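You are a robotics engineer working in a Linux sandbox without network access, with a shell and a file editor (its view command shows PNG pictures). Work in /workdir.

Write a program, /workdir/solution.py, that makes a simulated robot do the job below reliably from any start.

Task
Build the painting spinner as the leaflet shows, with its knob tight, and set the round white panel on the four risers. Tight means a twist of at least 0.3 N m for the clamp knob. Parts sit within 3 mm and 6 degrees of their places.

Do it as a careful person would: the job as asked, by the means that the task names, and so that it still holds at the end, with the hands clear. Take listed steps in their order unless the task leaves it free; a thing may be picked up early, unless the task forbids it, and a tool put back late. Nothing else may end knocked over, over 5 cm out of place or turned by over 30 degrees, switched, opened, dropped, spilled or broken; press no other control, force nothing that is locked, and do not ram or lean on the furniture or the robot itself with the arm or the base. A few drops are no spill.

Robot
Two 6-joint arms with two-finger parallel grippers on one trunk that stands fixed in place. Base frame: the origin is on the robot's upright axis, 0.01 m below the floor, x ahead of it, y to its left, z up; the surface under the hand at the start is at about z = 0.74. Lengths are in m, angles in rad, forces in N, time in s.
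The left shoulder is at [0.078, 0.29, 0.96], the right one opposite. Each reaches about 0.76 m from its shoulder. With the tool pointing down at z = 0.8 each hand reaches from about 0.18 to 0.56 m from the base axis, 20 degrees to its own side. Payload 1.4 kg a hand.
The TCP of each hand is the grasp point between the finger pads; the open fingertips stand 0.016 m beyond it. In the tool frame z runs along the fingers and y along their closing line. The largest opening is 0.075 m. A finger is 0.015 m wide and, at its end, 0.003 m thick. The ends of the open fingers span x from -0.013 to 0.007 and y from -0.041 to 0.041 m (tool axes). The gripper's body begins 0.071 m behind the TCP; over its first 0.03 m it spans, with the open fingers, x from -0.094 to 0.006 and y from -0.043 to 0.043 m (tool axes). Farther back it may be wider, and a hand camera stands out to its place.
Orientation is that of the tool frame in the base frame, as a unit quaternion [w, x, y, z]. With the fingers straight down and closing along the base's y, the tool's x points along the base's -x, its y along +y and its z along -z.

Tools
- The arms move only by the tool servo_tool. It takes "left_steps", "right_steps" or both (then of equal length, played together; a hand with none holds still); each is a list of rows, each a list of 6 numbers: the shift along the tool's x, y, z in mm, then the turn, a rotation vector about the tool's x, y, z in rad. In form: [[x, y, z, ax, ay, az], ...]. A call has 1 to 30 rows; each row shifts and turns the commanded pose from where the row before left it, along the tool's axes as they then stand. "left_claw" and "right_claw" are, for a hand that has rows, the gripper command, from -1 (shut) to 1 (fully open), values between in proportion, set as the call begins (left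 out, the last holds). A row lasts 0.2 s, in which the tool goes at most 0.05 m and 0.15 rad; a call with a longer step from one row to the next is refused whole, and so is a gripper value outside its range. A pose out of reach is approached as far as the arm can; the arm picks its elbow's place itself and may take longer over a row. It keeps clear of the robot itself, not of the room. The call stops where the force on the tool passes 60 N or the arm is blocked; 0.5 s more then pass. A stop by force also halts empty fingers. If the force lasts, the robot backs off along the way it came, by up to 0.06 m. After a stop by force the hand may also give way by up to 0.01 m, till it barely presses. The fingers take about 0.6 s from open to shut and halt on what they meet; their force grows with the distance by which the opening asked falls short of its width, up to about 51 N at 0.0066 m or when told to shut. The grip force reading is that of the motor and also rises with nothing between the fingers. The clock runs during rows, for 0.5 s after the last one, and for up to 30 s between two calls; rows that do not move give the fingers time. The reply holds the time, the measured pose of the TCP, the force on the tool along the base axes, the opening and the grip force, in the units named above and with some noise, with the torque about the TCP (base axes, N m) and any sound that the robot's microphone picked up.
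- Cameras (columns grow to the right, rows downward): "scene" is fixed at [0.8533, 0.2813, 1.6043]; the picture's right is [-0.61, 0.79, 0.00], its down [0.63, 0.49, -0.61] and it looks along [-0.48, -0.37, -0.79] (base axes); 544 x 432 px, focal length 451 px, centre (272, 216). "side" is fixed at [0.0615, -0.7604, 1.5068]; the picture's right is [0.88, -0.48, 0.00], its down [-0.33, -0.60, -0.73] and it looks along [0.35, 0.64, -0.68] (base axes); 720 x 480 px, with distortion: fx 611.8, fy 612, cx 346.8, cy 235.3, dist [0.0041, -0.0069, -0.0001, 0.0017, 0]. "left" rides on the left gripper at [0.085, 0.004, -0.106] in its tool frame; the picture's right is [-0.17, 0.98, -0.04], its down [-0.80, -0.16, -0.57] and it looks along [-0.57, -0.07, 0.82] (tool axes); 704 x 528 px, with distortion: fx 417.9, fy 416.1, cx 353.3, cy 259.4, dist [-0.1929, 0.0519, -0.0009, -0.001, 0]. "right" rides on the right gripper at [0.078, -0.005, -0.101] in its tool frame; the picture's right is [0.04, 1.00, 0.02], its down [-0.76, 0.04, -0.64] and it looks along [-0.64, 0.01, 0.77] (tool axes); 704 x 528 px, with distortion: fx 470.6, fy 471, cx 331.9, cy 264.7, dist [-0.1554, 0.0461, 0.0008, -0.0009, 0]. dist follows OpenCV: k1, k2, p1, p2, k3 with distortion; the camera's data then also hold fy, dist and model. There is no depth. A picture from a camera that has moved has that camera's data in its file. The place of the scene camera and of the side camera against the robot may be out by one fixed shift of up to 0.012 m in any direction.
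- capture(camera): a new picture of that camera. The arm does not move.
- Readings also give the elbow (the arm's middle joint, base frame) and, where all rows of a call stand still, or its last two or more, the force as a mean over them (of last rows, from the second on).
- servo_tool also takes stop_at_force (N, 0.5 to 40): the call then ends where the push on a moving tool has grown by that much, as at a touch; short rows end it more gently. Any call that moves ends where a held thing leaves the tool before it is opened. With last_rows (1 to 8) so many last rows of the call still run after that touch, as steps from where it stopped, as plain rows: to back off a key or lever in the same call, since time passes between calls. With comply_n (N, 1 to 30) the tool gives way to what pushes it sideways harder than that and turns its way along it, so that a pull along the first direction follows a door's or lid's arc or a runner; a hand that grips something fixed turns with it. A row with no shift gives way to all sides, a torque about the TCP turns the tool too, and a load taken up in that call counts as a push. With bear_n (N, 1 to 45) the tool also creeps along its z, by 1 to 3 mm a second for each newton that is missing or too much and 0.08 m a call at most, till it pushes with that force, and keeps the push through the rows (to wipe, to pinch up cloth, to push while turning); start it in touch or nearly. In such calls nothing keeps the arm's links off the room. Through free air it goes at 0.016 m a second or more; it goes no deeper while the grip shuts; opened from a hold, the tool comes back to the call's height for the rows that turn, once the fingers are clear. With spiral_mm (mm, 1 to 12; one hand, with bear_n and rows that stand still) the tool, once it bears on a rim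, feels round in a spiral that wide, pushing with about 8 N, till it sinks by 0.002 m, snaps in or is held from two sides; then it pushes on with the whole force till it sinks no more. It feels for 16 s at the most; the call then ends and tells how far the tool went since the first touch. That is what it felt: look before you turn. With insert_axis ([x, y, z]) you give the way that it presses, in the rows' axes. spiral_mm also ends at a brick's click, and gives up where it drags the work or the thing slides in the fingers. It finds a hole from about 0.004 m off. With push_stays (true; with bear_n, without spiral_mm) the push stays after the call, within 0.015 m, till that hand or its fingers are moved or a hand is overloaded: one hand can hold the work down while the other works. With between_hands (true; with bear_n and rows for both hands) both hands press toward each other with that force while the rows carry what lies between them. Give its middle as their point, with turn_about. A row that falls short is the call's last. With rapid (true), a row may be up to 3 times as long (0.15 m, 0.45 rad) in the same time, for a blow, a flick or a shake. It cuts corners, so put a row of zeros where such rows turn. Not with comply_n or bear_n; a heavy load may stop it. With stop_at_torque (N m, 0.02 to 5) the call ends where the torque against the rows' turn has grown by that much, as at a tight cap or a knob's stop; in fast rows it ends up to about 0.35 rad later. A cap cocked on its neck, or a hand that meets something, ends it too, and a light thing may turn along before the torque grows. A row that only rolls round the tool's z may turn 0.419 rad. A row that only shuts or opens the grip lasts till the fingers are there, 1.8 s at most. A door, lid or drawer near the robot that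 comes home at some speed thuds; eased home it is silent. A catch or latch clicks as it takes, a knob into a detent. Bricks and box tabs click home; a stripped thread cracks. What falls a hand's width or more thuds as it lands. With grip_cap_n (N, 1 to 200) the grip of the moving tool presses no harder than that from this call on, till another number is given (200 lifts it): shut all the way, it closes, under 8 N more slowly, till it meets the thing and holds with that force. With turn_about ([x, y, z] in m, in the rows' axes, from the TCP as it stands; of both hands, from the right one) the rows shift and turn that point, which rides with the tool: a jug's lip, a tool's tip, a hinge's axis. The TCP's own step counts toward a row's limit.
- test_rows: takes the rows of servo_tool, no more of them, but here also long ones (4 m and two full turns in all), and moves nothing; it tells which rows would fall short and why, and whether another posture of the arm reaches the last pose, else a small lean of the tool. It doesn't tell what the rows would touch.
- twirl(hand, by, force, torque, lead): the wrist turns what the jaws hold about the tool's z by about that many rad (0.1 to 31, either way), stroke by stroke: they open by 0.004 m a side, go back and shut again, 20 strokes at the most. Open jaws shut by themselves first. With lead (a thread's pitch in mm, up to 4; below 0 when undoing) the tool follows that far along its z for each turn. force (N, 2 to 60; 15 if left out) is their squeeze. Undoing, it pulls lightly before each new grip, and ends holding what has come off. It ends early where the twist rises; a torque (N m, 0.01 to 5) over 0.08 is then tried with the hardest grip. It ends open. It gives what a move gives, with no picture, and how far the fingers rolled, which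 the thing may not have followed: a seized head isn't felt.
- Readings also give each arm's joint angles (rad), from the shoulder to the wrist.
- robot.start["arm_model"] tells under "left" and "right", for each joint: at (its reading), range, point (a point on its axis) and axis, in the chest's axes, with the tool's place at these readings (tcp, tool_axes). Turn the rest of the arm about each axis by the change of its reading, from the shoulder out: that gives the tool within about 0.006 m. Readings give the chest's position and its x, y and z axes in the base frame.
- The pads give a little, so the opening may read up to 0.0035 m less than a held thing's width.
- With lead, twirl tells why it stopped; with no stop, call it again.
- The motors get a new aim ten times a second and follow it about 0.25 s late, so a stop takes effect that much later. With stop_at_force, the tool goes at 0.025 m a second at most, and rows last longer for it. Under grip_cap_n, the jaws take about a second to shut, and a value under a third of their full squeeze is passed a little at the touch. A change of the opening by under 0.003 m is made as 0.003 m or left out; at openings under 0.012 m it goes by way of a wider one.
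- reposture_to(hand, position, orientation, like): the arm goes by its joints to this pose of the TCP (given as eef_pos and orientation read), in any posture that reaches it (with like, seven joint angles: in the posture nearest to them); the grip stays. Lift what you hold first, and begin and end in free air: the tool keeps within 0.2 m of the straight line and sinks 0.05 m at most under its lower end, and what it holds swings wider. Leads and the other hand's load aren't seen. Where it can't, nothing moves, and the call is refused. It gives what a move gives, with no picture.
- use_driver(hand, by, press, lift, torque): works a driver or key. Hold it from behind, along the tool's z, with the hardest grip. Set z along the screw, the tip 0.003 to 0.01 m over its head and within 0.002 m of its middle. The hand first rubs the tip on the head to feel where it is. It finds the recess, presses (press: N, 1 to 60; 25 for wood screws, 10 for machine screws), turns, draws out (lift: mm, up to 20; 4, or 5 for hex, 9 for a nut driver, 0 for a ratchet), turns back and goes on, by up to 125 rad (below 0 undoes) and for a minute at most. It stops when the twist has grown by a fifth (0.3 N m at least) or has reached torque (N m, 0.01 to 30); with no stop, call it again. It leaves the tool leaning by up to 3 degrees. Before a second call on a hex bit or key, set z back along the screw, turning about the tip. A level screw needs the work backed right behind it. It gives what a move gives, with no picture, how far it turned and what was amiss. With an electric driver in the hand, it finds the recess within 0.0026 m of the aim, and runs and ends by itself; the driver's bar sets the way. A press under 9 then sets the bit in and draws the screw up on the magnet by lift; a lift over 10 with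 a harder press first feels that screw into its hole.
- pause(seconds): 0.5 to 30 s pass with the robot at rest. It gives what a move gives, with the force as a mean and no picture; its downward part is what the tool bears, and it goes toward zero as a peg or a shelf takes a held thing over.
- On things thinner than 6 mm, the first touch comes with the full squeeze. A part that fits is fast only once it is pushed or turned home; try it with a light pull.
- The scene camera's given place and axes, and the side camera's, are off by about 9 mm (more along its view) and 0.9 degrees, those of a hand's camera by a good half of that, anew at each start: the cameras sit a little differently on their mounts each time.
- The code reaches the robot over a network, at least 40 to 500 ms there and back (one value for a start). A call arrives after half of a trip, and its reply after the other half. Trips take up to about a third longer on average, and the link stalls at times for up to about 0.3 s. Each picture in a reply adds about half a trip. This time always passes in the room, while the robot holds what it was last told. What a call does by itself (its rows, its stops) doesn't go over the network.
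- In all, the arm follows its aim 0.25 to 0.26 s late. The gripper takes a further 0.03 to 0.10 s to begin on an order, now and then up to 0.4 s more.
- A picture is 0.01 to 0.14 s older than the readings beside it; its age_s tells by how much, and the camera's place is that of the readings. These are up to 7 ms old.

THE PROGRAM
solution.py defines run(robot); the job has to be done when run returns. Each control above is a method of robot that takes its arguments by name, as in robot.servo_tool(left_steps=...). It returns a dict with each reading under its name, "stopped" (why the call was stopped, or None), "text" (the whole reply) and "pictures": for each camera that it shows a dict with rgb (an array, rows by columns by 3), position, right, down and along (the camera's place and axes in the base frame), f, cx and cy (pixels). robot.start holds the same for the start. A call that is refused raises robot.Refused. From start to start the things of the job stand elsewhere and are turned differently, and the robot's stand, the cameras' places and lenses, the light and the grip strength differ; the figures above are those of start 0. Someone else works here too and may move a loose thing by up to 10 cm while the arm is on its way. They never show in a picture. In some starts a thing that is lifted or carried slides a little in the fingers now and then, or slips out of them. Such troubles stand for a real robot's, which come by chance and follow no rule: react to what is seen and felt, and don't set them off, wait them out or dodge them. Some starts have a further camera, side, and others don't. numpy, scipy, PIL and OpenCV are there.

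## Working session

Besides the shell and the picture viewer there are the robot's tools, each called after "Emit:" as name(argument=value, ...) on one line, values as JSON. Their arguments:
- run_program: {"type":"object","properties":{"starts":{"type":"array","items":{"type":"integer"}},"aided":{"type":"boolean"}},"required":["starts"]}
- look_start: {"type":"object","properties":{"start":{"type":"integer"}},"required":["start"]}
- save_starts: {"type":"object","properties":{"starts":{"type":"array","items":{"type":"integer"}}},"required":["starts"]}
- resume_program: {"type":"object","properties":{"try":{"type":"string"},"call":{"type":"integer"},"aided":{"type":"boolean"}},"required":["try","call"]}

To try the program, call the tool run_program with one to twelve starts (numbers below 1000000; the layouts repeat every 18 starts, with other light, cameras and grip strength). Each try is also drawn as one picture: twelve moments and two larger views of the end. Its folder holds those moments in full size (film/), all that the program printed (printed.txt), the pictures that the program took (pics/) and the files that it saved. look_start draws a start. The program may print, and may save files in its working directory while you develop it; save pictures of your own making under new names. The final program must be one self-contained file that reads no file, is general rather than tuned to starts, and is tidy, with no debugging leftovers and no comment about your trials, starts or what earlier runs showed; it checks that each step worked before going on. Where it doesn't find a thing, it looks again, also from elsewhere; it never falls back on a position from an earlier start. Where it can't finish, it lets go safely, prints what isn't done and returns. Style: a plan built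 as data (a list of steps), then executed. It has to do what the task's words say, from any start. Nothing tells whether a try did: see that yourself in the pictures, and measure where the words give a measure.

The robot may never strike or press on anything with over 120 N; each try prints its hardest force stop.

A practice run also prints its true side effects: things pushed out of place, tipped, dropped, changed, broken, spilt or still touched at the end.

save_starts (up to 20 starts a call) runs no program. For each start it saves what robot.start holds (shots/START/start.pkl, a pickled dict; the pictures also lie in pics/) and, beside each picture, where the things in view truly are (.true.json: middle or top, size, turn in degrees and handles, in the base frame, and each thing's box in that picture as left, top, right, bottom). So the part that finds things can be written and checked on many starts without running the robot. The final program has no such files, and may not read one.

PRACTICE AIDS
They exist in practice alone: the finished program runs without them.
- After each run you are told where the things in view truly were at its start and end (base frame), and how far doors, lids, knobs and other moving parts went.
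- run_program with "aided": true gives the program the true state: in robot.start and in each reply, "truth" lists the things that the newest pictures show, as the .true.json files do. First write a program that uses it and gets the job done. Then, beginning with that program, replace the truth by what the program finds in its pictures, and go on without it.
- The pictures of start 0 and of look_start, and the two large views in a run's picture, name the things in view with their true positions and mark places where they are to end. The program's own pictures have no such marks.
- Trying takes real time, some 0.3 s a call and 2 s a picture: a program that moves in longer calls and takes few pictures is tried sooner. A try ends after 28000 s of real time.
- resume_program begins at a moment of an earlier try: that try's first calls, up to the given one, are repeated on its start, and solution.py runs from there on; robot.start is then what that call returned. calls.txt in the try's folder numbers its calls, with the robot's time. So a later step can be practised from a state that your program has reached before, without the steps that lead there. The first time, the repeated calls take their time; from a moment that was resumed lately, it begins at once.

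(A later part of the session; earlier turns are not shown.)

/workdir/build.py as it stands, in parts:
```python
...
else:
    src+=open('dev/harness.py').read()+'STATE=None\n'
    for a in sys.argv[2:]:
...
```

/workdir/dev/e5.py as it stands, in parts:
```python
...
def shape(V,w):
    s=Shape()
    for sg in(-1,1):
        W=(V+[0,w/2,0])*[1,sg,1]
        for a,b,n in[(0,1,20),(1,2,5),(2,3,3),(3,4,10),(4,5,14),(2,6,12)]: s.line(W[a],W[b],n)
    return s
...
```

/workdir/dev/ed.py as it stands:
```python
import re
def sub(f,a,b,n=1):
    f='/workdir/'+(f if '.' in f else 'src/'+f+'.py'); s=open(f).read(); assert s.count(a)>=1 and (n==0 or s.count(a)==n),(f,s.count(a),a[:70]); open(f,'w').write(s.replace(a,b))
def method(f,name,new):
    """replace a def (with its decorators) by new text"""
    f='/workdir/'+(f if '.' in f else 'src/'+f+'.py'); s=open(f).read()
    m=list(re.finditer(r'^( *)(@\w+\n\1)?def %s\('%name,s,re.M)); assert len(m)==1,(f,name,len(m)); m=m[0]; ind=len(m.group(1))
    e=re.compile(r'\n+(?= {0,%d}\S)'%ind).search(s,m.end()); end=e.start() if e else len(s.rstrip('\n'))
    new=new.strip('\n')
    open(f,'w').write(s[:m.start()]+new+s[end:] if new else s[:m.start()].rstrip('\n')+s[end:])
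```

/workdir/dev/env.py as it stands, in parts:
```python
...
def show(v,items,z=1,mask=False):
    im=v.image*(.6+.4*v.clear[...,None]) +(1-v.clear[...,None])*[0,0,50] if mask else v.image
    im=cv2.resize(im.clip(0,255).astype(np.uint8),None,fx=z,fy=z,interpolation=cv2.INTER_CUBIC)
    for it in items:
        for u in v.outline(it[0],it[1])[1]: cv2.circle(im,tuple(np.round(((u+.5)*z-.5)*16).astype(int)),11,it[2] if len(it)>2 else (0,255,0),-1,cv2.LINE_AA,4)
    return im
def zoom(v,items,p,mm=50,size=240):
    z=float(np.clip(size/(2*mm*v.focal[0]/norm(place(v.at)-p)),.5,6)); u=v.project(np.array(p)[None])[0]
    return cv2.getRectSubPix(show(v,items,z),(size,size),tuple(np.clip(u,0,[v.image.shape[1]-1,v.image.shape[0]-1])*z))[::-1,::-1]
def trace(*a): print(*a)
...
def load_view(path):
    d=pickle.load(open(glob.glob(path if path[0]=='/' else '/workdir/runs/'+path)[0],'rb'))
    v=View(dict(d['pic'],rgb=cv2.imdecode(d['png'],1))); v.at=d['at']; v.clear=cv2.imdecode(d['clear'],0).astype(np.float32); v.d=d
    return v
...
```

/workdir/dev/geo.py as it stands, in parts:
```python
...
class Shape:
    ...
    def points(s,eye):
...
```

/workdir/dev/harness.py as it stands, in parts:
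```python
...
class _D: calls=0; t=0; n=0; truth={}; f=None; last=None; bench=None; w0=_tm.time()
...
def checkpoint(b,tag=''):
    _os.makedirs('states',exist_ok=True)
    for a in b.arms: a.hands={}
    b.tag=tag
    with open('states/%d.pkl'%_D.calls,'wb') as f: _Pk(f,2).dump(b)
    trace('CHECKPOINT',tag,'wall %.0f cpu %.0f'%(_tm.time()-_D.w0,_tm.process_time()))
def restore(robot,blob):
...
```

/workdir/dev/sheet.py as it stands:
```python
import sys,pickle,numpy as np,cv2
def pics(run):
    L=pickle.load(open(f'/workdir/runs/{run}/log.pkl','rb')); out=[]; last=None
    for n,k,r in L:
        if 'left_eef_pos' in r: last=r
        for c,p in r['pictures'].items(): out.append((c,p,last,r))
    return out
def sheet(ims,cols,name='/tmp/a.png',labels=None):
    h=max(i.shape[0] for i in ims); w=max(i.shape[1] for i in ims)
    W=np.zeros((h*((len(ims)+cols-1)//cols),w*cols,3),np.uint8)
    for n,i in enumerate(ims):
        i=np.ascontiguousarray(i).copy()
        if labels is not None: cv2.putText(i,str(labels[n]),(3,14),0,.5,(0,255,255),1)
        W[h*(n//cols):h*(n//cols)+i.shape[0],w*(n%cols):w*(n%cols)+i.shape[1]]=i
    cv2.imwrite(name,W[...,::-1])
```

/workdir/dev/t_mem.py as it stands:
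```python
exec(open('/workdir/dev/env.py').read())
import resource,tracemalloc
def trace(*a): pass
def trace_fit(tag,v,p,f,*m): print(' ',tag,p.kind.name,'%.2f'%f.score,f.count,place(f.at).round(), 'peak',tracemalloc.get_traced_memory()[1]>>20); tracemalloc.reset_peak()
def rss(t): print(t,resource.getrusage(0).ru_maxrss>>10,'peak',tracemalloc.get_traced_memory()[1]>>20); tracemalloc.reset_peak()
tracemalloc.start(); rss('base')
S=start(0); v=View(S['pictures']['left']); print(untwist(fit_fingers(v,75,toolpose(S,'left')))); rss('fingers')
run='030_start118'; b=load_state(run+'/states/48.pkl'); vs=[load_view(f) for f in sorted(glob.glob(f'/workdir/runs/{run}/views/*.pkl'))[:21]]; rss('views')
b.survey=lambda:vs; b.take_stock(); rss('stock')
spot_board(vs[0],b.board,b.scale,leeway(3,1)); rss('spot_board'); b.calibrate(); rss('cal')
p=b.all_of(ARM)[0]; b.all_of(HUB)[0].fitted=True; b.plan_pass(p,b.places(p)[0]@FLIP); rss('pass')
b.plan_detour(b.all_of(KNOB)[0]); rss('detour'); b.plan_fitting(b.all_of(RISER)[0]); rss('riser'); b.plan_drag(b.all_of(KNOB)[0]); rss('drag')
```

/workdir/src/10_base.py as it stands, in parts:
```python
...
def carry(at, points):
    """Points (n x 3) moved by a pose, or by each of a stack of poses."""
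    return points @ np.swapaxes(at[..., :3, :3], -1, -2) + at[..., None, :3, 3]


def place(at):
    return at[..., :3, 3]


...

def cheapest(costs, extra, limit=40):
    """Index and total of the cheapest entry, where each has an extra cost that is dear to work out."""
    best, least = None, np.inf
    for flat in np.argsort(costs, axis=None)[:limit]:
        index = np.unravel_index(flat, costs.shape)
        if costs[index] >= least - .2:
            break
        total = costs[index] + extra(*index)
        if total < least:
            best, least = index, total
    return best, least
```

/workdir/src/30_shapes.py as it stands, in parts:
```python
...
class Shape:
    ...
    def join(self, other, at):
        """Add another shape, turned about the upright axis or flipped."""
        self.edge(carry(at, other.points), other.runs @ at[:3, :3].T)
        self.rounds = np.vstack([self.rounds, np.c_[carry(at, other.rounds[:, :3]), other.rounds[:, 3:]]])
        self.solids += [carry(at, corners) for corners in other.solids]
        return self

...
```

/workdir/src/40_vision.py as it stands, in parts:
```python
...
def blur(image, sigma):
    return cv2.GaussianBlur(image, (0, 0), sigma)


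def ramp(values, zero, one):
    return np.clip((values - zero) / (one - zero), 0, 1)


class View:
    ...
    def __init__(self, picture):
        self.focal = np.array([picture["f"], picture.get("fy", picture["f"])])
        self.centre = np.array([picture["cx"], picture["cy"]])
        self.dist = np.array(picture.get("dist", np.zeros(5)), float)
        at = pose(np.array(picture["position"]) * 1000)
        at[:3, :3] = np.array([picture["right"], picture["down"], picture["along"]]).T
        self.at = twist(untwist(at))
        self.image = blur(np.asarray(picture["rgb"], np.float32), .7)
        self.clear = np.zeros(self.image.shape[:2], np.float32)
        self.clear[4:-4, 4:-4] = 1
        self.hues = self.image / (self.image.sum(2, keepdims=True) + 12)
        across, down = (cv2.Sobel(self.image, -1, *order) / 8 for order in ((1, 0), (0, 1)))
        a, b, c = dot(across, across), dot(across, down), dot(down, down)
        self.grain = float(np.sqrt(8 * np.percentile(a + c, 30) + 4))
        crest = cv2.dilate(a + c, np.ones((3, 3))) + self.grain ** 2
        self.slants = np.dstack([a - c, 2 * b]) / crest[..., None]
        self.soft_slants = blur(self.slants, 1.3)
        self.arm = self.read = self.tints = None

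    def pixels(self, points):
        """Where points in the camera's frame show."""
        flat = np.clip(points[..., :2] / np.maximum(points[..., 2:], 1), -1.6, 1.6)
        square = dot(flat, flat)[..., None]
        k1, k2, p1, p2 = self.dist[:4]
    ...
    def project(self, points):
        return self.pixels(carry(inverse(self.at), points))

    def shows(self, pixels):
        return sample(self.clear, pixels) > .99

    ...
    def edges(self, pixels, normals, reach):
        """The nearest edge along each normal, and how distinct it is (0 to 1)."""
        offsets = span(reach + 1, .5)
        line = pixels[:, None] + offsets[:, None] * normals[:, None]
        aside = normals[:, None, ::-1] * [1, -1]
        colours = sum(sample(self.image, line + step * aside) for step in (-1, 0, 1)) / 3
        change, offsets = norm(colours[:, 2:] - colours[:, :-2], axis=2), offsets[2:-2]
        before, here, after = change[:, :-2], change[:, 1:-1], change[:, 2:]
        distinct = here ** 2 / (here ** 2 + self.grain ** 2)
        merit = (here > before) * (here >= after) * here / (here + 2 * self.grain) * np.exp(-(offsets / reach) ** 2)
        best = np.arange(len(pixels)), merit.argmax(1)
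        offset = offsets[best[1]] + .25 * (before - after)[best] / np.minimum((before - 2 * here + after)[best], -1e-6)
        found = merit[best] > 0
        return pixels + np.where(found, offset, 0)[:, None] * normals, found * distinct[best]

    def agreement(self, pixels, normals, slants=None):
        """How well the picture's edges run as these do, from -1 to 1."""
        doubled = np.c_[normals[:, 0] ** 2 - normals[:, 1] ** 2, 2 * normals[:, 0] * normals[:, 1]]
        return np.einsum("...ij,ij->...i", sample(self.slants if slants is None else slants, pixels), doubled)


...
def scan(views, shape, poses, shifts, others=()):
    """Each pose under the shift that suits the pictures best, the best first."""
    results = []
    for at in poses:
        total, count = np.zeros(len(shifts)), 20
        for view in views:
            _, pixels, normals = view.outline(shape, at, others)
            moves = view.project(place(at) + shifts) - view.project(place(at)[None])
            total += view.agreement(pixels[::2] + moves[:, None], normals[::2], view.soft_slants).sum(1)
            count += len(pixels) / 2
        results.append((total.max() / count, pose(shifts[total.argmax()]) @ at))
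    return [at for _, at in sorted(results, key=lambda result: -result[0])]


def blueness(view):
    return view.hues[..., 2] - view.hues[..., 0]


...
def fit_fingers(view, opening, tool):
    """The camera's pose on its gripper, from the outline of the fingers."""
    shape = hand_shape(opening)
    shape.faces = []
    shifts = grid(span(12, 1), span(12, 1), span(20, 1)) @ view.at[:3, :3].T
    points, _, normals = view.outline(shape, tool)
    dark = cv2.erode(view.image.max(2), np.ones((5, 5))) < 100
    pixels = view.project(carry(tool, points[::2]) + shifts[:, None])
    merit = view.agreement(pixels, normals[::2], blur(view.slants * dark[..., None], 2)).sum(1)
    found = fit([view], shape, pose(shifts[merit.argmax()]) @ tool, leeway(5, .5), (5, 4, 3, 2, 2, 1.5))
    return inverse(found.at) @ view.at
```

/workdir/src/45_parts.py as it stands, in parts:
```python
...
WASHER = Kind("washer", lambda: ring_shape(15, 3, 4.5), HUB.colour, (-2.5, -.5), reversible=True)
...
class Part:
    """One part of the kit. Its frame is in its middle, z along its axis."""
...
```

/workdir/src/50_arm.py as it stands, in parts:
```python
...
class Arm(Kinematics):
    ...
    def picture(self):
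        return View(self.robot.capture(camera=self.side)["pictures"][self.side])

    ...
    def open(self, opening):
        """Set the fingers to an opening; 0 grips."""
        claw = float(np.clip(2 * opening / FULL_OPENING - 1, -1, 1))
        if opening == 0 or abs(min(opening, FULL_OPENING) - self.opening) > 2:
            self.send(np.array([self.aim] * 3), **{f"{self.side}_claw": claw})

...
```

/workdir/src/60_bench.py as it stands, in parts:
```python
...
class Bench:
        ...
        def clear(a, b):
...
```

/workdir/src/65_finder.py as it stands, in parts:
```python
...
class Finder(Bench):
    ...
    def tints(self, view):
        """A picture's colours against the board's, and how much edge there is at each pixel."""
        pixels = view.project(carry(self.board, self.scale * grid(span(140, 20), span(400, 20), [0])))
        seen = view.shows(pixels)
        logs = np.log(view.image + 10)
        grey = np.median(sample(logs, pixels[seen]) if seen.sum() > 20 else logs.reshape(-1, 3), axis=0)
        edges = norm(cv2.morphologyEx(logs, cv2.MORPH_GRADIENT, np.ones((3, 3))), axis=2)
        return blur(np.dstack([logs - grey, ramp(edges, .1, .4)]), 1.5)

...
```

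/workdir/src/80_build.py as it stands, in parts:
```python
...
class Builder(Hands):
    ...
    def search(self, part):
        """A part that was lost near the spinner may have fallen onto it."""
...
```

```bash
cd /workdir && cat > /tmp/e.py <<'EOF'
exec(open('/workdir/dev/ed.py').read())
method('40_vision','sample','''
def packed(image):
    """An image in whole 128ths, which halves the memory that it takes."""
    return np.rint(image * 128).astype(np.int16)


def unpacked(image):
    return image / np.float32(128) if image.dtype == np.int16 else image


def sample(image, pixels):
    """The image's values between its pixels."""
    flat = pixels.reshape(-1, 2).astype(np.float32)
    rows = np.resize(flat, (len(flat) // 1024 + 1, 1024, 2))
    values = unpacked(cv2.remap(image, rows, None, cv2.INTER_LINEAR))
    return values.reshape(-1, *image.shape[2:])[:len(flat)].reshape(pixels.shape[:-1] + image.shape[2:])


def in_batches(function, items):
    return np.concatenate([function(items[first:first + 500]) for first in range(0, len(items), 500)])
''')
sub('40_vision','''        self.image = blur(np.asarray(picture["rgb"], np.float32), .7)
        self.clear = np.zeros(self.image.shape[:2], np.float32)
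        self.clear[4:-4, 4:-4] = 1
        self.hues = self.image / (self.image.sum(2, keepdims=True) + 12)
        across, down = (cv2.Sobel(self.image, -1, *order) / 8 for order in ((1, 0), (0, 1)))
''','''        image = blur(np.asarray(picture["rgb"], np.float32), .7)
        self.clear = np.zeros(image.shape[:2], np.uint8)
        self.clear[4:-4, 4:-4] = 255
        across, down = (cv2.Sobel(image, -1, *order) / 8 for order in ((1, 0), (0, 1)))
''')
sub('40_vision','''        self.slants = np.dstack([a - c, 2 * b]) / crest[..., None]
        self.soft_slants = blur(self.slants, 1.3)
        self.arm = self.read = self.tints = None
''','''        slants = np.dstack([a - c, 2 * b]) / crest[..., None]
        self.colours, self.slants, self.soft_slants = packed(image), packed(slants), packed(blur(slants, 1.3))
        self.arm = self.read = self.tints = None

    @property
    def image(self):
        return unpacked(self.colours)
''')
sub('40_vision','return sample(self.clear, pixels) > .99','return sample(self.clear, pixels) > 252')
sub('40_vision','sum(sample(self.image, line','sum(sample(self.colours, line')
sub('40_vision','''            total += view.agreement(pixels[::2] + moves[:, None], normals[::2], view.soft_slants).sum(1)
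''','''            total += in_batches(
                lambda some: view.agreement(pixels[::2] + some[:, None], normals[::2], view.soft_slants).sum(1), moves)
''')
sub('40_vision','''    return view.hues[..., 2] - view.hues[..., 0]
''','''    image = view.image
    return (image[..., 2] - image[..., 0]) / (image.sum(2) + 12)
''')
sub('40_vision','''    pixels = view.project(carry(tool, points[::2]) + shifts[:, None])
    merit = view.agreement(pixels, normals[::2], blur(view.slants * dark[..., None], 2)).sum(1)
''','''    points, slants = carry(tool, points[::2]), blur(unpacked(view.slants) * dark[..., None], 2)
    merit = in_batches(
        lambda some: view.agreement(view.project(points + some[:, None]), normals[::2], slants).sum(1), shifts)
''')
sub('65_finder','return blur(np.dstack([logs - grey, ramp(edges, .1, .4)]), 1.5)','return packed(blur(np.dstack([logs - grey, ramp(edges, .1, .4)]), 1.5))')
sub('dev/env.py',"v.clear=cv2.imdecode(d['clear'],0).astype(np.float32)","v.clear=(cv2.imdecode(d['clear'],0)>0).astype(np.uint8)*255")
sub('dev/env.py',"im=v.image*(.6+.4*v.clear[...,None]) +(1-v.clear[...,None])*[0,0,50]","im=v.image*(.6+.4*v.clear[...,None]/255) +(1-v.clear[...,None]/255)*[0,0,50]")
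sub('10_base','''* step

def cheapest''','''* step


def cheapest''')
sub('dev/harness.py',"'wall %.0f cpu %.0f'%(_tm.time()-_D.w0,_tm.process_time())","'wall %.0f cpu %.0f rss %d'%(_tm.time()-_D.w0,_tm.process_time(),__import__('resource').getrusage(0).ru_maxrss>>10)")
EOF
python /tmp/e.py && OMP_NUM_THREADS=1 python dev/t_mem.py
```

```text
base 83 peak 0
[ 83.02   1.84 -98.72  -0.48  -0.5    1.69]
fingers 124 peak 37
views 258 peak 162
  confirm foot 0.71 1415 [464. -67. 794.] peak 136
  confirm riser 0.63 508 [ 348. -209.  781.] peak 134
  confirm riser 0.63 493 [ 401. -210.  781.] peak 134
  confirm riser 0.65 502 [ 455. -209.  781.] peak 134
  confirm riser 0.60 488 [ 509. -209.  781.] peak 134
  confirm washer 0.45 502 [423. 207. 767.] peak 134
  found panel 0.73 681 [ 484. -356.  811.] peak 217
  found clamp knob 0.65 395 [585. 317. 761.] peak 208
  found drip shield 0.54 743 [378. 363. 752.] peak 208
  found ball bearing 0.54 984 [288. 176. 758.] peak 208
  found spinner arm 0.69 1468 [441.  78. 758.] peak 211
  found spinner arm 0.66 1599 [462. 139. 758.] peak 211
  found hub 0.37 1582 [347. 248. 782.] peak 209
  found spacer collar 0.68 588 [510. 183. 760.] peak 209
stock 322 peak 192
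spot_board 322 peak 207
cal 322 peak 193
pass 483 peak 369
detour 483 peak 210
riser 483 peak 194
drag 483 peak 193
```

```bash
cd /workdir && grep -n "washer" runs/030_start118/trace.txt | cut -c1-220 | head -40; for r in runs/030_* runs/026_* runs/025_*; do echo $r $(grep -h "confirm washer" $r/trace.txt | sed 's/.*sc \([0-9.]*\) \(n[0-9]*\).*/\1,\2/' | tr '\n' ' '); done
```

```text
42:41 t66 fit#6 confirm washer sc 0.45 n503 [422.7 206.8 767.1] tilt 0.0 [-0.46  0.93 -0.04] [0.45]
245:248 t448 take washer left 2.86 lean 31.99 32.00
247:253 t464 fit#39 confirm washer sc 0.26 n100 [422.8 207.3 767.1] tilt 0.0 [0.08 0.5  0.  ] [0.17]
248:253 t464 TROUBLE put the washer on the stud the washer is not where it was ['fit_part', 'take', 'reach_for', 'approach', 'refresh', 'refresh']
261:271 t505   spot washer [424. 203. 753.] 0.62 (0.24, 221, 0)
262:271 t505   spot washer [597. 322. 737.] 0.56 (0.42, 104, 2)
263:271 t505   spot washer [435. -24. 737.] 0.56 (0.38, 52, 1)
264:271 t505   spot washer [247. 193. 737.] 0.44 (0.46, 107, 1)
265:271 t505   spot washer [248.  43. 737.] 0.42 (0.49, 107, 1)
269:279 t524   spot washer [424. 203. 753.] 0.62 (0.24, 222, 0)
270:279 t524   spot washer [435. -24. 737.] 0.60 (0.37, 211, 2)
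271:279 t524   spot washer [597. 322. 737.] 0.56 (0.43, 104, 2)
272:279 t524   spot washer [ 350. -232.  753.] 0.46 (0.4, 26, 0)
273:279 t524   spot washer [291. 265. 737.] 0.41 (0.74, 108, 1)
277:285 t537   spot washer [427. 203. 753.] 0.64 (0.29, 293, 1)
278:285 t537   spot washer [435. -24. 737.] 0.60 (0.37, 211, 2)
279:285 t537   spot washer [597. 322. 737.] 0.56 (0.43, 104, 2)
280:285 t537   spot washer [ 350. -232.  753.] 0.48 (0.4, 26, 0)
281:285 t537   spot washer [ 410. -241.  753.] 0.41 (0.0, 0, 0)
300:323 t611   spot washer [424. 206. 753.] 0.81 (0.43, 364, 5)
301:323 t611   spot washer [594. 319. 737.] 0.65 (0.42, 169, 2)
302:323 t611 fit#40 found washer sc 0.43 n364 [420.4 207.9 753.5] tilt 0.0
303:323 t611 fetch washer plan_detour 8.29
304:323 t611 take washer left 8.29 lean 24.00 24.00
306:326 t645 fit#41 confirm washer sc 0.21 n81 [419.5 212.2 753.5] tilt 0.0 [-0.9  4.3  0. ] [0.22]
307:326 t645 TROUBLE put the washer on the stud the washer is not where it was ['fit_part', 'take', 'reach_for', 'approach', 'refresh', 'refresh']
320:342 t683   spot washer [427. 203. 753.] 0.61 (0.25, 219, 0)
321:342 t683   spot washer [432. -27. 737.] 0.60 (0.35, 50, 1)
322:342 t683   spot washer [597. 322. 737.] 0.52 (0.44, 102, 2)
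323:342 t683   spot washer [247. 211. 737.] 0.45 (0.42, 105, 1)
324:342 t683   spot washer [248.  43. 737.] 0.39 (0.5, 108, 1)
328:349 t701   spot washer [427. 203. 753.] 0.61 (0.25, 219, 0)
329:349 t701   spot washer [420. -37. 737.] 0.59 (0.46, 196, 2)
330:349 t701   spot washer [597. 322. 737.] 0.52 (0.44, 102, 2)
331:349 t701   spot washer [ 350. -232.  753.] 0.40 (0.38, 26, 0)
332:349 t701   spot washer [279. 256. 753.] 0.39 (0.71, 107, 1)
336:355 t715   spot washer [427. 203. 753.] 0.63 (0.29, 291, 1)
337:355 t715   spot washer [420. -37. 737.] 0.60 (0.46, 196, 2)
338:355 t715   spot washer [597. 322. 737.] 0.52 (0.44, 102, 2)
339:355 t715   spot washer [ 410. -244.  753.] 0.38 (0.33, 94, 1)
runs/030_start110 0.46,n501 0.51,n100
runs/030_start115 0.47,n503 0.39,n99
runs/030_start118 0.45,n503 0.26,n100 0.21,n81 0.44,n50
runs/030_start119 0.43,n502 0.54,n99
runs/030_start121 0.51,n504 0.43,n100
runs/030_start122 0.47,n500 0.47,n99
runs/030_start123 0.51,n504 0.30,n100
runs/030_start125 0.44,n503
runs/026_start108 0.40,n504 0.38,n100
runs/026_start109 0.47,n504 0.49,n99
runs/026_start112 0.39,n502 0.46,n99
runs/026_start113 0.52,n495 0.40,n100
runs/026_start114 0.43,n453 0.40,n99
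runs/026_start117 0.45,n501 0.37,n99
runs/025_start12 0.41,n500 0.53,n100
runs/025_start16 0.54,n503 0.38,n99
runs/025_start3 0.51,n504 0.45,n99
runs/025_start8 0.49,n505 0.34,n100
```

```bash
cd /workdir && cat > /tmp/w.py <<'EOF'
exec(open('/workdir/dev/env.py').read())
import re
ims=[]
for run in ['030_start118','030_start123','025_start8','030_start119','026_start117']:
    l=[l for l in open(f'/workdir/runs/{run}/trace.txt') if 'confirm washer' in l][1]
    c=int(l.split()[0]); v=load_view(f'{run}/views/{c:04d}.pkl'); at=[p[1] for p in v.d['parts'] if p[0]=='washer'][0]
    P=Part(WASHER,v.d['scale'])
    ims.append(np.vstack([zoom(v,[],place(at),25,260),zoom(v,[(P.shape,at)],place(at),25,260)]))
cv2.imwrite('/tmp/a.png',np.hstack(ims)[...,::-1])
EOF
OMP_NUM_THREADS=1 python /tmp/w.py
```

```text
(no output)
```

View /tmp/a.png

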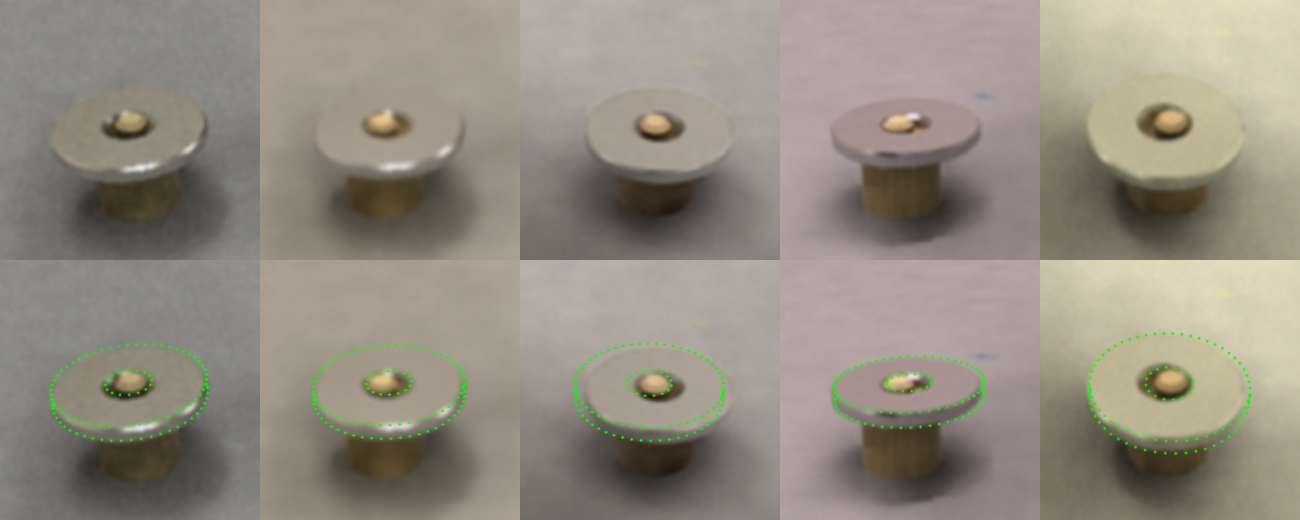

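```bash
cd /workdir && cat > dev/scores.py <<'EOF'
import glob,re,sys,collections,numpy as np
d=collections.defaultdict(list)
for pat in sys.argv[1:]:
  for f in sorted(glob.glob(f'/workdir/runs/{pat}/trace.txt')):
    for l in open(f):
        m=re.search(r'fit#\d+ (\w+) ([a-z ]+) sc (-?[\d.]+) n(\d+)',l)
        if m: d[m[1],m[2]].append((float(m[3]),int(m[4]),f.split('/')[3][9:]+':'+l.split()[0]))
        m=re.search(r' t\d+ +(foot|rotor|tie) (?:\w+t )?(-?[\d.]+) (\d+)',l)
        if m: d[m[1],''].append((float(m[2]),int(m[3]),f.split('/')[3][9:]+':'+l.split()[0]))
for k in sorted(d):
    v=sorted(d[k]); print('%-8s%-14s n%-4d med %.2f  low:'%(*k,len(v),np.median([x[0] for x in v])),' '.join('%.2f/%d(%s)'%x for x in v[:5]))
EOF
python dev/scores.py '025_*' '026_*' '030_*'
```

```text
confirm ball bearing   n25   med 0.60  low: 0.03/227(115:86) 0.08/226(112:90) 0.50/227(122:124) 0.52/225(114:119) 0.55/227(115:105)
confirm clamp knob     n38   med 0.69  low: 0.14/99(112:419) 0.54/79(108:350) 0.57/68(122:321) 0.63/78(110:420) 0.63/98(115:370)
confirm drip shield    n24   med 0.65  low: 0.06/181(108:141) 0.54/181(121:117) 0.57/180(110:167) 0.58/183(118:122) 0.60/181(122:158)
confirm foot           n18   med 0.71  low: 0.68/1420(3:41) 0.69/1410(125:41) 0.70/1329(109:41) 0.70/1459(122:41) 0.70/1471(8:41)
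confirm hub            n27   med 0.45  low: 0.33/339(112:220) 0.37/338(108:210) 0.39/340(8:186) 0.40/338(118:154) 0.41/338(117:52)
confirm panel          n42   med 0.69  low: 0.32/113(119:708) 0.34/105(113:836) 0.34/124(12:890) 0.41/58(121:642) 0.43/53(117:666)
confirm riser          n136  med 0.68  low: 0.52/98(12:811) 0.53/99(115:623) 0.54/100(8:510) 0.56/496(109:41) 0.58/57(119:591)
confirm spacer collar  n22   med 0.58  low: 0.40/85(117:75) 0.48/116(117:99) 0.51/91(8:59) 0.52/115(122:52) 0.53/117(110:52)
confirm spinner arm    n41   med 0.69  low: 0.09/270(121:187) 0.37/164(12:444) 0.41/286(118:218) 0.56/200(12:347) 0.56/233(12:393)
confirm washer         n37   med 0.45  low: 0.21/81(118:326) 0.26/100(118:253) 0.30/100(123:246) 0.34/100(8:286) 0.37/99(117:330)
fallen  ball bearing   n2    med 0.16  low: 0.10/630(12:152) 0.22/600(114:110)
fallen  spacer collar  n1    med 0.18  low: 0.18/331(122:78)
fallen  spinner arm    n1    med 0.04  low: 0.04/1016(121:203)
foot                   n527  med 0.65  low: -0.13/8(121:598) 0.00/0(113:795) 0.23/2(113:753) 0.26/198(118:429) 0.28/6(117:626)
found   ball bearing   n23   med 0.64  low: 0.39/1127(112:113) 0.46/1139(112:48) 0.52/743(114:48) 0.54/984(118:48) 0.58/588(115:102)
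found   clamp knob     n18   med 0.69  low: 0.48/381(112:48) 0.52/377(108:41) 0.55/495(112:432) 0.58/471(122:48) 0.59/462(121:41)
found   drip shield    n18   med 0.69  low: 0.42/836(3:48) 0.54/743(118:48) 0.58/875(112:48) 0.62/864(123:48) 0.65/880(108:41)
found   hub            n17   med 0.43  low: 0.32/1329(112:217) 0.37/1582(118:48) 0.37/1653(12:41) 0.39/1721(122:48) 0.40/1745(3:48)
found   panel          n17   med 0.71  low: 0.59/345(121:41) 0.60/726(115:48) 0.65/779(113:48) 0.67/572(12:41) 0.67/722(109:48)
found   spacer collar  n18   med 0.65  low: 0.44/563(8:55) 0.46/429(122:48) 0.52/590(112:48) 0.55/378(115:48) 0.57/463(3:48)
found   spinner arm    n36   med 0.70  low: 0.56/1232(16:48) 0.64/1468(117:48) 0.65/1679(109:48) 0.66/1599(118:48) 0.67/1331(115:48)
found   washer         n2    med 0.43  low: 0.43/151(118:362) 0.43/364(118:323)
held    ball bearing   n40   med 0.64  low: 0.04/151(108:85) 0.48/307(16:100) 0.55/172(114:125) 0.57/210(3:105) 0.57/225(114:131)
held    clamp knob     n54   med 0.69  low: 0.43/58(112:413) 0.51/63(112:410) 0.52/55(109:307) 0.55/93(121:340) 0.57/20(16:374)
held    drip shield    n41   med 0.64  low: 0.44/232(112:159) 0.50/245(122:169) 0.52/243(110:178) 0.55/203(114:165) 0.55/234(118:134)
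held    hub            n44   med 0.48  low: 0.39/266(8:174) 0.39/410(118:165) 0.40/391(121:163) 0.40/433(123:162) 0.42/409(112:231)
held    riser          n129  med 0.60  low: 0.47/80(109:466) 0.49/74(117:582) 0.50/47(119:567) 0.50/57(122:542) 0.50/74(117:596)
held    spacer collar  n40   med 0.61  low: 0.41/88(117:112) 0.46/70(115:58) 0.46/75(122:100) 0.47/69(122:94) 0.48/69(117:106)
held    spinner arm    n85   med 0.59  low: 0.38/113(118:225) 0.39/155(12:401) 0.43/402(12:457) 0.47/416(12:471) 0.49/134(12:354)
held    washer         n47   med 0.57  low: 0.32/70(118:397) 0.33/65(118:388) 0.34/69(118:380) 0.35/70(118:406) 0.38/60(118:418)
panel   panel          n16   med 0.61  low: 0.51/316(12:901) 0.53/323(108:660) 0.56/328(117:677) 0.58/341(115:672) 0.59/310(110:790)
passed  spinner arm    n1    med 0.70  low: 0.70/261(16:201)
rotor                  n398  med 0.52  low: 0.27/615(121:181) 0.29/1257(118:418) 0.30/664(117:250) 0.32/888(112:718) 0.32/1259(118:406)
seated  ball bearing   n17   med 0.60  low: 0.50/372(112:143) 0.57/387(117:165) 0.57/389(109:119) 0.58/386(114:147) 0.58/391(121:113)
seated  clamp knob     n16   med 0.73  low: 0.67/301(12:746) 0.69/300(109:447) 0.70/300(114:473) 0.71/300(122:525) 0.71/300(8:474)
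seated  drip shield    n17   med 0.74  low: 0.67/330(12:286) 0.69/319(115:173) 0.70/315(109:155) 0.70/326(110:194) 0.72/314(108:189)
seated  hub            n19   med 0.46  low: 0.22/557(112:246) 0.26/539(113:185) 0.30/665(117:250) 0.40/586(3:186) 0.43/620(122:215)
seated  panel          n16   med 0.63  low: 0.59/246(117:692) 0.60/254(12:918) 0.60/293(109:679) 0.61/236(16:698) 0.61/299(122:725)
seated  riser          n65   med 0.56  low: 0.25/177(112:765) 0.32/169(12:775) 0.33/189(8:611) 0.35/168(114:567) 0.35/185(12:839)
seated  spacer collar  n17   med 0.61  low: 0.52/170(8:92) 0.56/202(123:82) 0.57/179(110:109) 0.58/198(115:81) 0.58/200(122:120)
seated  spinner arm    n44   med 0.61  low: 0.27/574(122:286) 0.34/635(115:273) 0.42/699(110:322) 0.47/545(12:425) 0.47/659(113:271)
seated  washer         n16   med 0.52  low: 0.37/177(3:282) 0.49/168(112:395) 0.49/185(109:288) 0.50/170(119:337) 0.50/176(110:398)
tie                    n1072 med 0.58  low: -0.02/350(112:246) 0.04/94(112:751) 0.04/334(113:185) 0.05/107(117:641) 0.05/127(112:765)
```

```bash
cd /workdir && W=200 dev/tr 030_start118 355 470 "tie\| foot \| turn \| rotor \|spot" | head -70
```

```text
362 fit#42 found washer sc .43 n151 [582.2 316.8 753.4] tilt .0
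362 fetch washer plan_detour 9.27
362 take washer left 9.27 lean 24.00 24.00
366 fit#43 confirm washer sc .44 n50 [582.2 316.9 753.4] tilt .0 [-.01 .04 0.] [.44]
373 gripped 29.90 29.29 [-1.28 .71 -1.11 0. 0. -0.]
375 fit#44 held washer sc .41 n66 [582.3 314.7 781.3] tilt 1.5 [-7.03 .05 -9.14 .18 -1.86 -.07]
380 fit#45 held washer sc .34 n69 [467.6 -64.7 895.7] tilt .5 [.64 .03 -.8 .04 .28 -.02]
380 lined [2.4 -1.03 31.76] wa(424 217 762 y-110 t0) fo(471 -54 790 y-88 t0) hu(471 -54 838 y-19 t0)
384 hover [-.08 -.59 18.96] 9.76 wa(424 217 762 y-110 t0) fo(471 -54 790 y-88 t0)
385 sink 13.92 5.04 [.32 -.99 18.37] [-4. 2.8 12.9]
385 blocked [.32 -.99 18.37] wa(424 217 762 y-110 t0) fo(471 -54 790 y-88 t0)
388 fit#46 held washer sc .33 n65 [464.9 -62.7 886.6] tilt .3 [.2 -.03 .01 -.03 -.46 .01]
388 lined [-.71 .39 22.78] wa(424 217 762 y-110 t0) fo(471 -54 790 y-88 t0) hu(471 -54 838 y-19 t0)
392 hover [-.13 .31 19.02] 9.76 wa(424 217 762 y-110 t0) fo(471 -54 790 y-88 t0)
393 sink 13.97 5.05 [-.44 -.09 18.68] [-4.5 2.4 15.9]
393 blocked [-.44 -.09 18.68] wa(424 217 762 y-110 t0) fo(471 -54 790 y-88 t0)
394 wiggled [-.34 -.09 18.87] [-1.9 1.1 16.9] wa(424 217 762 y-110 t0) fo(471 -54 790 y-88 t0)
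397 fit#47 held washer sc .32 n70 [465.4 -63.3 886.5] tilt .5 [-.2 -.03 .22 -.12 .12 .05]
397 lined [-.41 .2 22.68] wa(424 217 762 y-110 t0) fo(471 -54 790 y-88 t0) hu(471 -54 838 y-19 t1)
401 hover [-.01 -.39 19.04] 9.76 wa(424 217 762 y-110 t0) fo(471 -54 790 y-88 t0)
402 sink 13.98 5.07 [-.18 -.09 18.36] [-4.9 3.7 16.3]
402 blocked [-.18 -.09 18.36] wa(424 217 762 y-110 t0) fo(471 -54 790 y-88 t0)
403 wiggled [-.19 -.28 18.65] [-1.4 3.1 19.] wa(424 217 762 y-110 t0) fo(471 -54 790 y-88 t0)
406 fit#48 held washer sc .35 n70 [465.7 -63.1 886.2] tilt .7 [.02 -.01 -.02 -.01 .01 0.]
406 lined [-.38 .49 22.4] wa(424 217 762 y-110 t0) fo(471 -54 790 y-88 t0) hu(472 -54 838 y-18 t2)
412 hover [.67 -.21 17.63] 9.76 wa(424 217 762 y-110 t0) fo(471 -54 790 y-88 t0)
413 sink 12.97 0 [.7 0. 15.97] [-4.3 3.3 25.]
414 sink 9.47 6.50 [-.08 .61 14.33] [-5.6 3.8 26.1]
414 blocked [-.08 .61 14.33] wa(424 217 762 y-110 t0) fo(471 -54 790 y-88 t0)
415 wiggled [-.39 .11 14.82] [-3.7 1.8 26.5] wa(424 217 762 y-110 t0) fo(472 -54 790 y-88 t0)
418 fit#49 held washer sc .38 n60 [463.7 -60.6 895.1] tilt 26.0 [.07 .01 -9.57 .02 25.93 -.02]
418 lined [-2.7 3.24 31.33] wa(424 217 762 y-110 t0) fo(472 -54 790 y-88 t0) hu(472 -55 838 y-18 t2)
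424 hover [5.43 -3.96 20.74] 9.76 wa(424 217 762 y-110 t0) fo(487 -67 790 y-88 t0)
425 sink 15.16 5.58 [4.22 -5.28 21.22] [-.2 .8 15.6]
425 blocked [4.22 -5.28 21.22] wa(424 217 762 y-110 t0) fo(487 -67 790 y-88 t0)
426 wiggled [3.87 -3.61 20.51] [.4 0. 16.4] wa(424 217 762 y-110 t0) fo(487 -67 790 y-88 t0)
429 CHECKPOINT trouble wall 1658 cpu 174
432 TROUBLE put the washer on the stud the left hand met something ['recover', 'withdraw', 'glide']
432 CHECKPOINT trouble wall 1691 cpu 175
434 TROUBLE put the washer on the stud the left hand met something ['recover', 'withdraw', 'glide']
434 CHECKPOINT trouble wall 1699 cpu 175
442 fetch washer plan_detour inf
442 fetch washer plan_turning inf
442 fetch washer plan_clearing inf
442 fetch washer plan_drag inf
442 TROUBLE put the washer on the stud there is no way to bring the washer to its place ['fit_part', 'fetch']
442 CHECKPOINT trouble wall 1741 cpu 187
```

```bash
cd /workdir && for s in 110 115; do echo == $s; grep -n "TROUBLE\|hopped\|seated spinner\|take spinner\|lined.*arm\|blocked\|wiggled" runs/030_start$s/trace.txt | cut -c1-230 | head -50; done
```

```text
== 110
225:252 t538 take spinner arm right 1.08 lean 16.08 16.00
253:286 t603 fit#46 seated spinner arm sc 0.64 n599 [ 534.1 -138.   862.5] tilt 0.4 [ 0.39  0.47 -0.01 -0.15 -0.33  0.  ] ['ar(527 -137 858 y-119 t0)']
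255:286 t603 take spinner arm right 1.85 lean 24.13 24.00
284:322 t674 fit#50 seated spinner arm sc 0.42 n699 [ 534.2 -140.3  867.3] tilt 177.4 [-0.1  -0.36  4.8  -2.32  1.21 -0.12] ['ar(526 -138 863 y150 t171)']
293:330 t693 fit#51 seated spinner arm sc 0.50 n970 [ 534.1 -139.4  867.1] tilt 173.8 [-0.09  0.29  4.6  -5.48  2.8   0.28] ['ar(526 -138 863 y150 t171)']
294:330 t693 TROUBLE lay the other arm across it, notch down the spinner arm doesn't sit in its place ['fit_part', 'check_seated']
304:337 t710 take spinner arm right 2.49 lean 25.01 24.00
333:370 t773 fit#55 seated spinner arm sc 0.58 n627 [ 534.2 -140.3  862.4] tilt 179.7 [-0.36  0.15 -0.13 -0.26  0.02  0.  ] ['ar(527 -138 858 y151 t180)']
== 115
100:86 t183 TROUBLE put the ball bearing on the collar the ball bearing is not where it was ['fit_part', 'take', 'reach_for', 'approach', 'refresh', 'refresh']
206:207 t395 take spinner arm right 0.67 lean 7.92 8.00
233:239 t452 fit#36 seated spinner arm sc 0.68 n626 [ 445.1 -137.1  859.6] tilt 0.1 [ 0.14  0.24  0.    0.   -0.12  0.  ] ['ar(438 -142 857 y69 t0)']
235:239 t452 take spinner arm right 0.86 lean 8.16 8.00
257:268 t509 hopped 4 [-0.93 -0.49 -1.33] [-3.1 -1.6  7.1] ar(437 -142 865 y-21 t174)
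264:273 t513 fit#40 seated spinner arm sc 0.34 n635 [ 445.  -138.7  866. ] tilt 179.3 [ 0.13 -0.09  6.36 -0.5   0.53  0.28] ['ar(437 -142 862 y-20 t170)']
273:281 t531 fit#41 seated spinner arm sc 0.62 n1019 [ 445.2 -138.1  864.7] tilt 171.3 [ 0.02 -0.38  5.08 -7.47  4.35  0.89] ['ar(437 -142 862 y-20 t170)']
274:281 t531 TROUBLE lay the other arm across it, notch down the spinner arm doesn't sit in its place ['fit_part', 'check_seated']
284:288 t548 take spinner arm right 1.99 lean 16.60 16.00
305:313 t594 blocked [-0.53 -0.37  4.75] ar(438 -142 863 y-20 t179) fo(437 -142 796 y-89 t0)
306:314 t598 wiggled [-0.38 -0.08 -0.06] [0.1 1.6 6.2] ar(438 -142 857 y-21 t179) fo(437 -142 796 y-89 t0)
314:320 t604 fit#45 seated spinner arm sc 0.62 n624 [ 445.1 -138.8  859.6] tilt 179.4 [-0.11 -0.2  -0.05 -0.59  0.17 -0.02] ['ar(437 -143 857 y-21 t180)']
```

```bash
cd /workdir && W=170 dev/tr 030_start110 300 322 "tie\| foot \| turn \| rotor \|spot"; W=170 dev/tr 030_start110 350 370 "tie\| foot \| turn \| rotor \|spot"; W=170 dev/tr 030_start115 250 273 "tie\| foot \| turn \| rotor \|spot";  W=170 dev/tr 030_start115 298 320 "tie\| foot \| turn \| rotor \|spot"
```

```text
303 fit#49 held spinner arm sc .52 n538 [531.3 -135.3 897.9] tilt 179.6 [.75 -.14 -.71 .15 .13 -.05]
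303 lined [-2.88 5.05 35.42] ar(524 -133 894 y152 t179) fo(526 -138 797 y-88 t0) hu(526 -138 844 y151 t0)
309 hover [.38 -.33 19.38] 16.59 ar(527 -139 877 y150 t179) fo(526 -138 797 y-88 t0)
310 sink 16.23 0 [-.28 .16 15.39] [1.8 .2 -.1]
311 sink 12.73 0 [-.27 .46 14.48] [-.2 -.6 -.1]
312 sink 9.23 .00 [-.13 .25 11.6] [.1 1. .6]
313 sink 5.73 .00 [-1.06 .84 6.46] [-.9 -.5 -.7]
314 sink -.23 0 [-.15 -.45 4.57] [-1.5 1.1 3.9]
315 sink -3.73 1.52 [-.4 -1.18 .3] [-1. 2.2 5.3]
316 sink -6.13 1.04 [-.29 -1.18 -.22] [-2.9 .7 5.8]
317 sink -8.63 1.44 [-.77 -.78 -2.23] [-2.5 1.2 7.3]
322 fit#50 seated spinner arm sc .42 n699 [534.2 -140.3 867.3] tilt 177.4 [-.1 -.36 4.8 -2.32 1.21 -.12] ['ar(526 -138 863 y150 t171)']
353 fit#54 held spinner arm sc .54 n548 [530.9 -139.9 898.4] tilt 179.3 [.19 -.06 -.31 .62 .08 -.31]
353 lined [-3.45 .35 35.92] ar(524 -138 894 y151 t179) fo(526 -138 797 y-88 t0) hu(526 -138 844 y150 t0)
357 hover [.15 -.35 19.93] 16.59 ar(527 -139 878 y150 t179) fo(526 -138 797 y-88 t0)
358 sink 16.62 0 [1.47 -.67 18.04] [.1 -.8 -.4]
359 sink 13.12 0 [.72 -.28 14.31] [-1.3 1.2 1.8]
360 sink 9.62 0 [.63 -.58 12.02] [-.2 .5 6.]
361 sink 6.12 4.40 [.37 -.79 9.51] [-1.2 .9 6.3]
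362 sink 2.62 4.64 [-.34 -1.02 3.66] [-.1 1.3 .1]
363 sink -.54 0 [.57 -.53 1.77] [-2.8 0. 5.1]
364 sink -3.04 3.68 [.29 -.94 -.31] [-4.3 -.1 4.5]
365 sink -5.47 .40 [.6 -1.04 -2.29] [-4.1 1.2 6.2]
370 fit#55 seated spinner arm sc .58 n627 [534.2 -140.3 862.4] tilt 179.7 [-.36 .15 -.13 -.26 .02 0.] ['ar(527 -138 858 y151 t180)']
370 CHECKPOINT lay the other arm across it, notch down wall 1224 cpu 109
370 take washer right 3.43 lean 39.99 40.00
251 fit#38 held spinner arm sc .67 n138 [430.7 52.5 783.3] tilt 179.7 [-2.04 .21 .37 .09 -.07 .01]
256 fit#39 held spinner arm sc .58 n479 [444.2 -137.5 895.7] tilt 179.6 [.53 0 -.47 -.26 .49 -.09]
256 lined [-.68 .97 36.14] ar(437 -141 893 y-20 t179) fo(437 -142 796 y-89 t0) hu(437 -142 843 y-21 t0)
260 hover [.3 .32 20.99] 16.50 ar(439 -142 878 y-21 t180) fo(437 -142 796 y-89 t0)
261 sink 17.35 0 [.15 -.33 17.7] [-.5 .9 -.7]
262 sink 13.85 0 [-.21 -.58 14.51] [-.8 .6 1.9]
263 sink 10.35 0 [-.58 -.52 11.06] [-.3 -.6 -.7]
264 sink 6.85 0 [-.84 -.47 7.6] [.3 .6 -.3]
265 sink 3.35 0 [-.5 -.9 5.79] [-2. 1. 6.2]
266 sink -1.93 3.52 [-1.39 -1.71 2.14] [-1.3 .7 7.6]
267 sink -5.29 2.88 [-1.57 -1.63 .45] [-1.4 1.2 9.2]
268 hopped 4 [-.93 -.49 -1.33] [-3.1 -1.6 7.1] ar(437 -142 865 y-21 t174)
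273 fit#40 seated spinner arm sc .34 n635 [445. -138.7 866.] tilt 179.3 [.13 -.09 6.36 -.5 .53 .28] ['ar(437 -142 862 y-20 t170)']
298 fit#43 held spinner arm sc .60 n162 [446. -140.1 886.5] tilt 171.0 [-.96 -.63 -.61 .08 .33 .82]
303 fit#44 held spinner arm sc .60 n470 [444.5 -138.3 898.9] tilt 179.3 [-.22 .1 .21 .18 -.05 -.15]
303 lined [-.64 .12 39.31] ar(438 -142 896 y-20 t179) fo(437 -142 796 y-89 t0) hu(437 -142 843 y-21 t0)
307 hover [-.16 .09 21.17] 16.50 ar(438 -142 877 y-21 t180) fo(437 -142 796 y-89 t0)
308 sink 17.48 0 [-.13 .44 17.91] [.8 -.4 0.]
309 sink 13.98 0 [.02 .19 14.19] [-.7 .4 -1.1]
310 sink 10.48 0 [-.15 .04 11.19] [-.5 .2 -.3]
311 sink 6.98 0 [-.11 .2 7.8] [-.1 .2 .5]
312 sink 3.48 0 [-.19 -.23 5.98] [-1.8 1.4 10.]
313 sink -2.00 6.80 [-.53 -.37 4.75] [-3.5 -.2 15.1]
313 blocked [-.53 -.37 4.75] ar(438 -142 863 y-20 t179) fo(437 -142 796 y-89 t0)
314 wiggled [-.38 -.08 -.06] [.1 1.6 6.2] ar(438 -142 857 y-21 t179) fo(437 -142 796 y-89 t0)
315 sink -4.19 1.76 [-.07 -.39 -.68] [-3.2 -.8 10.7]
320 fit#45 seated spinner arm sc .62 n624 [445.1 -138.8 859.6] tilt 179.4 [-.11 -.2 -.05 -.59 .17 -.02] ['ar(437 -143 857 y-21 t180)']
320 CHECKPOINT lay the other arm across it, notch down wall 1057 cpu 107
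320 take washer right 2.46 lean 24.00 24.00
```

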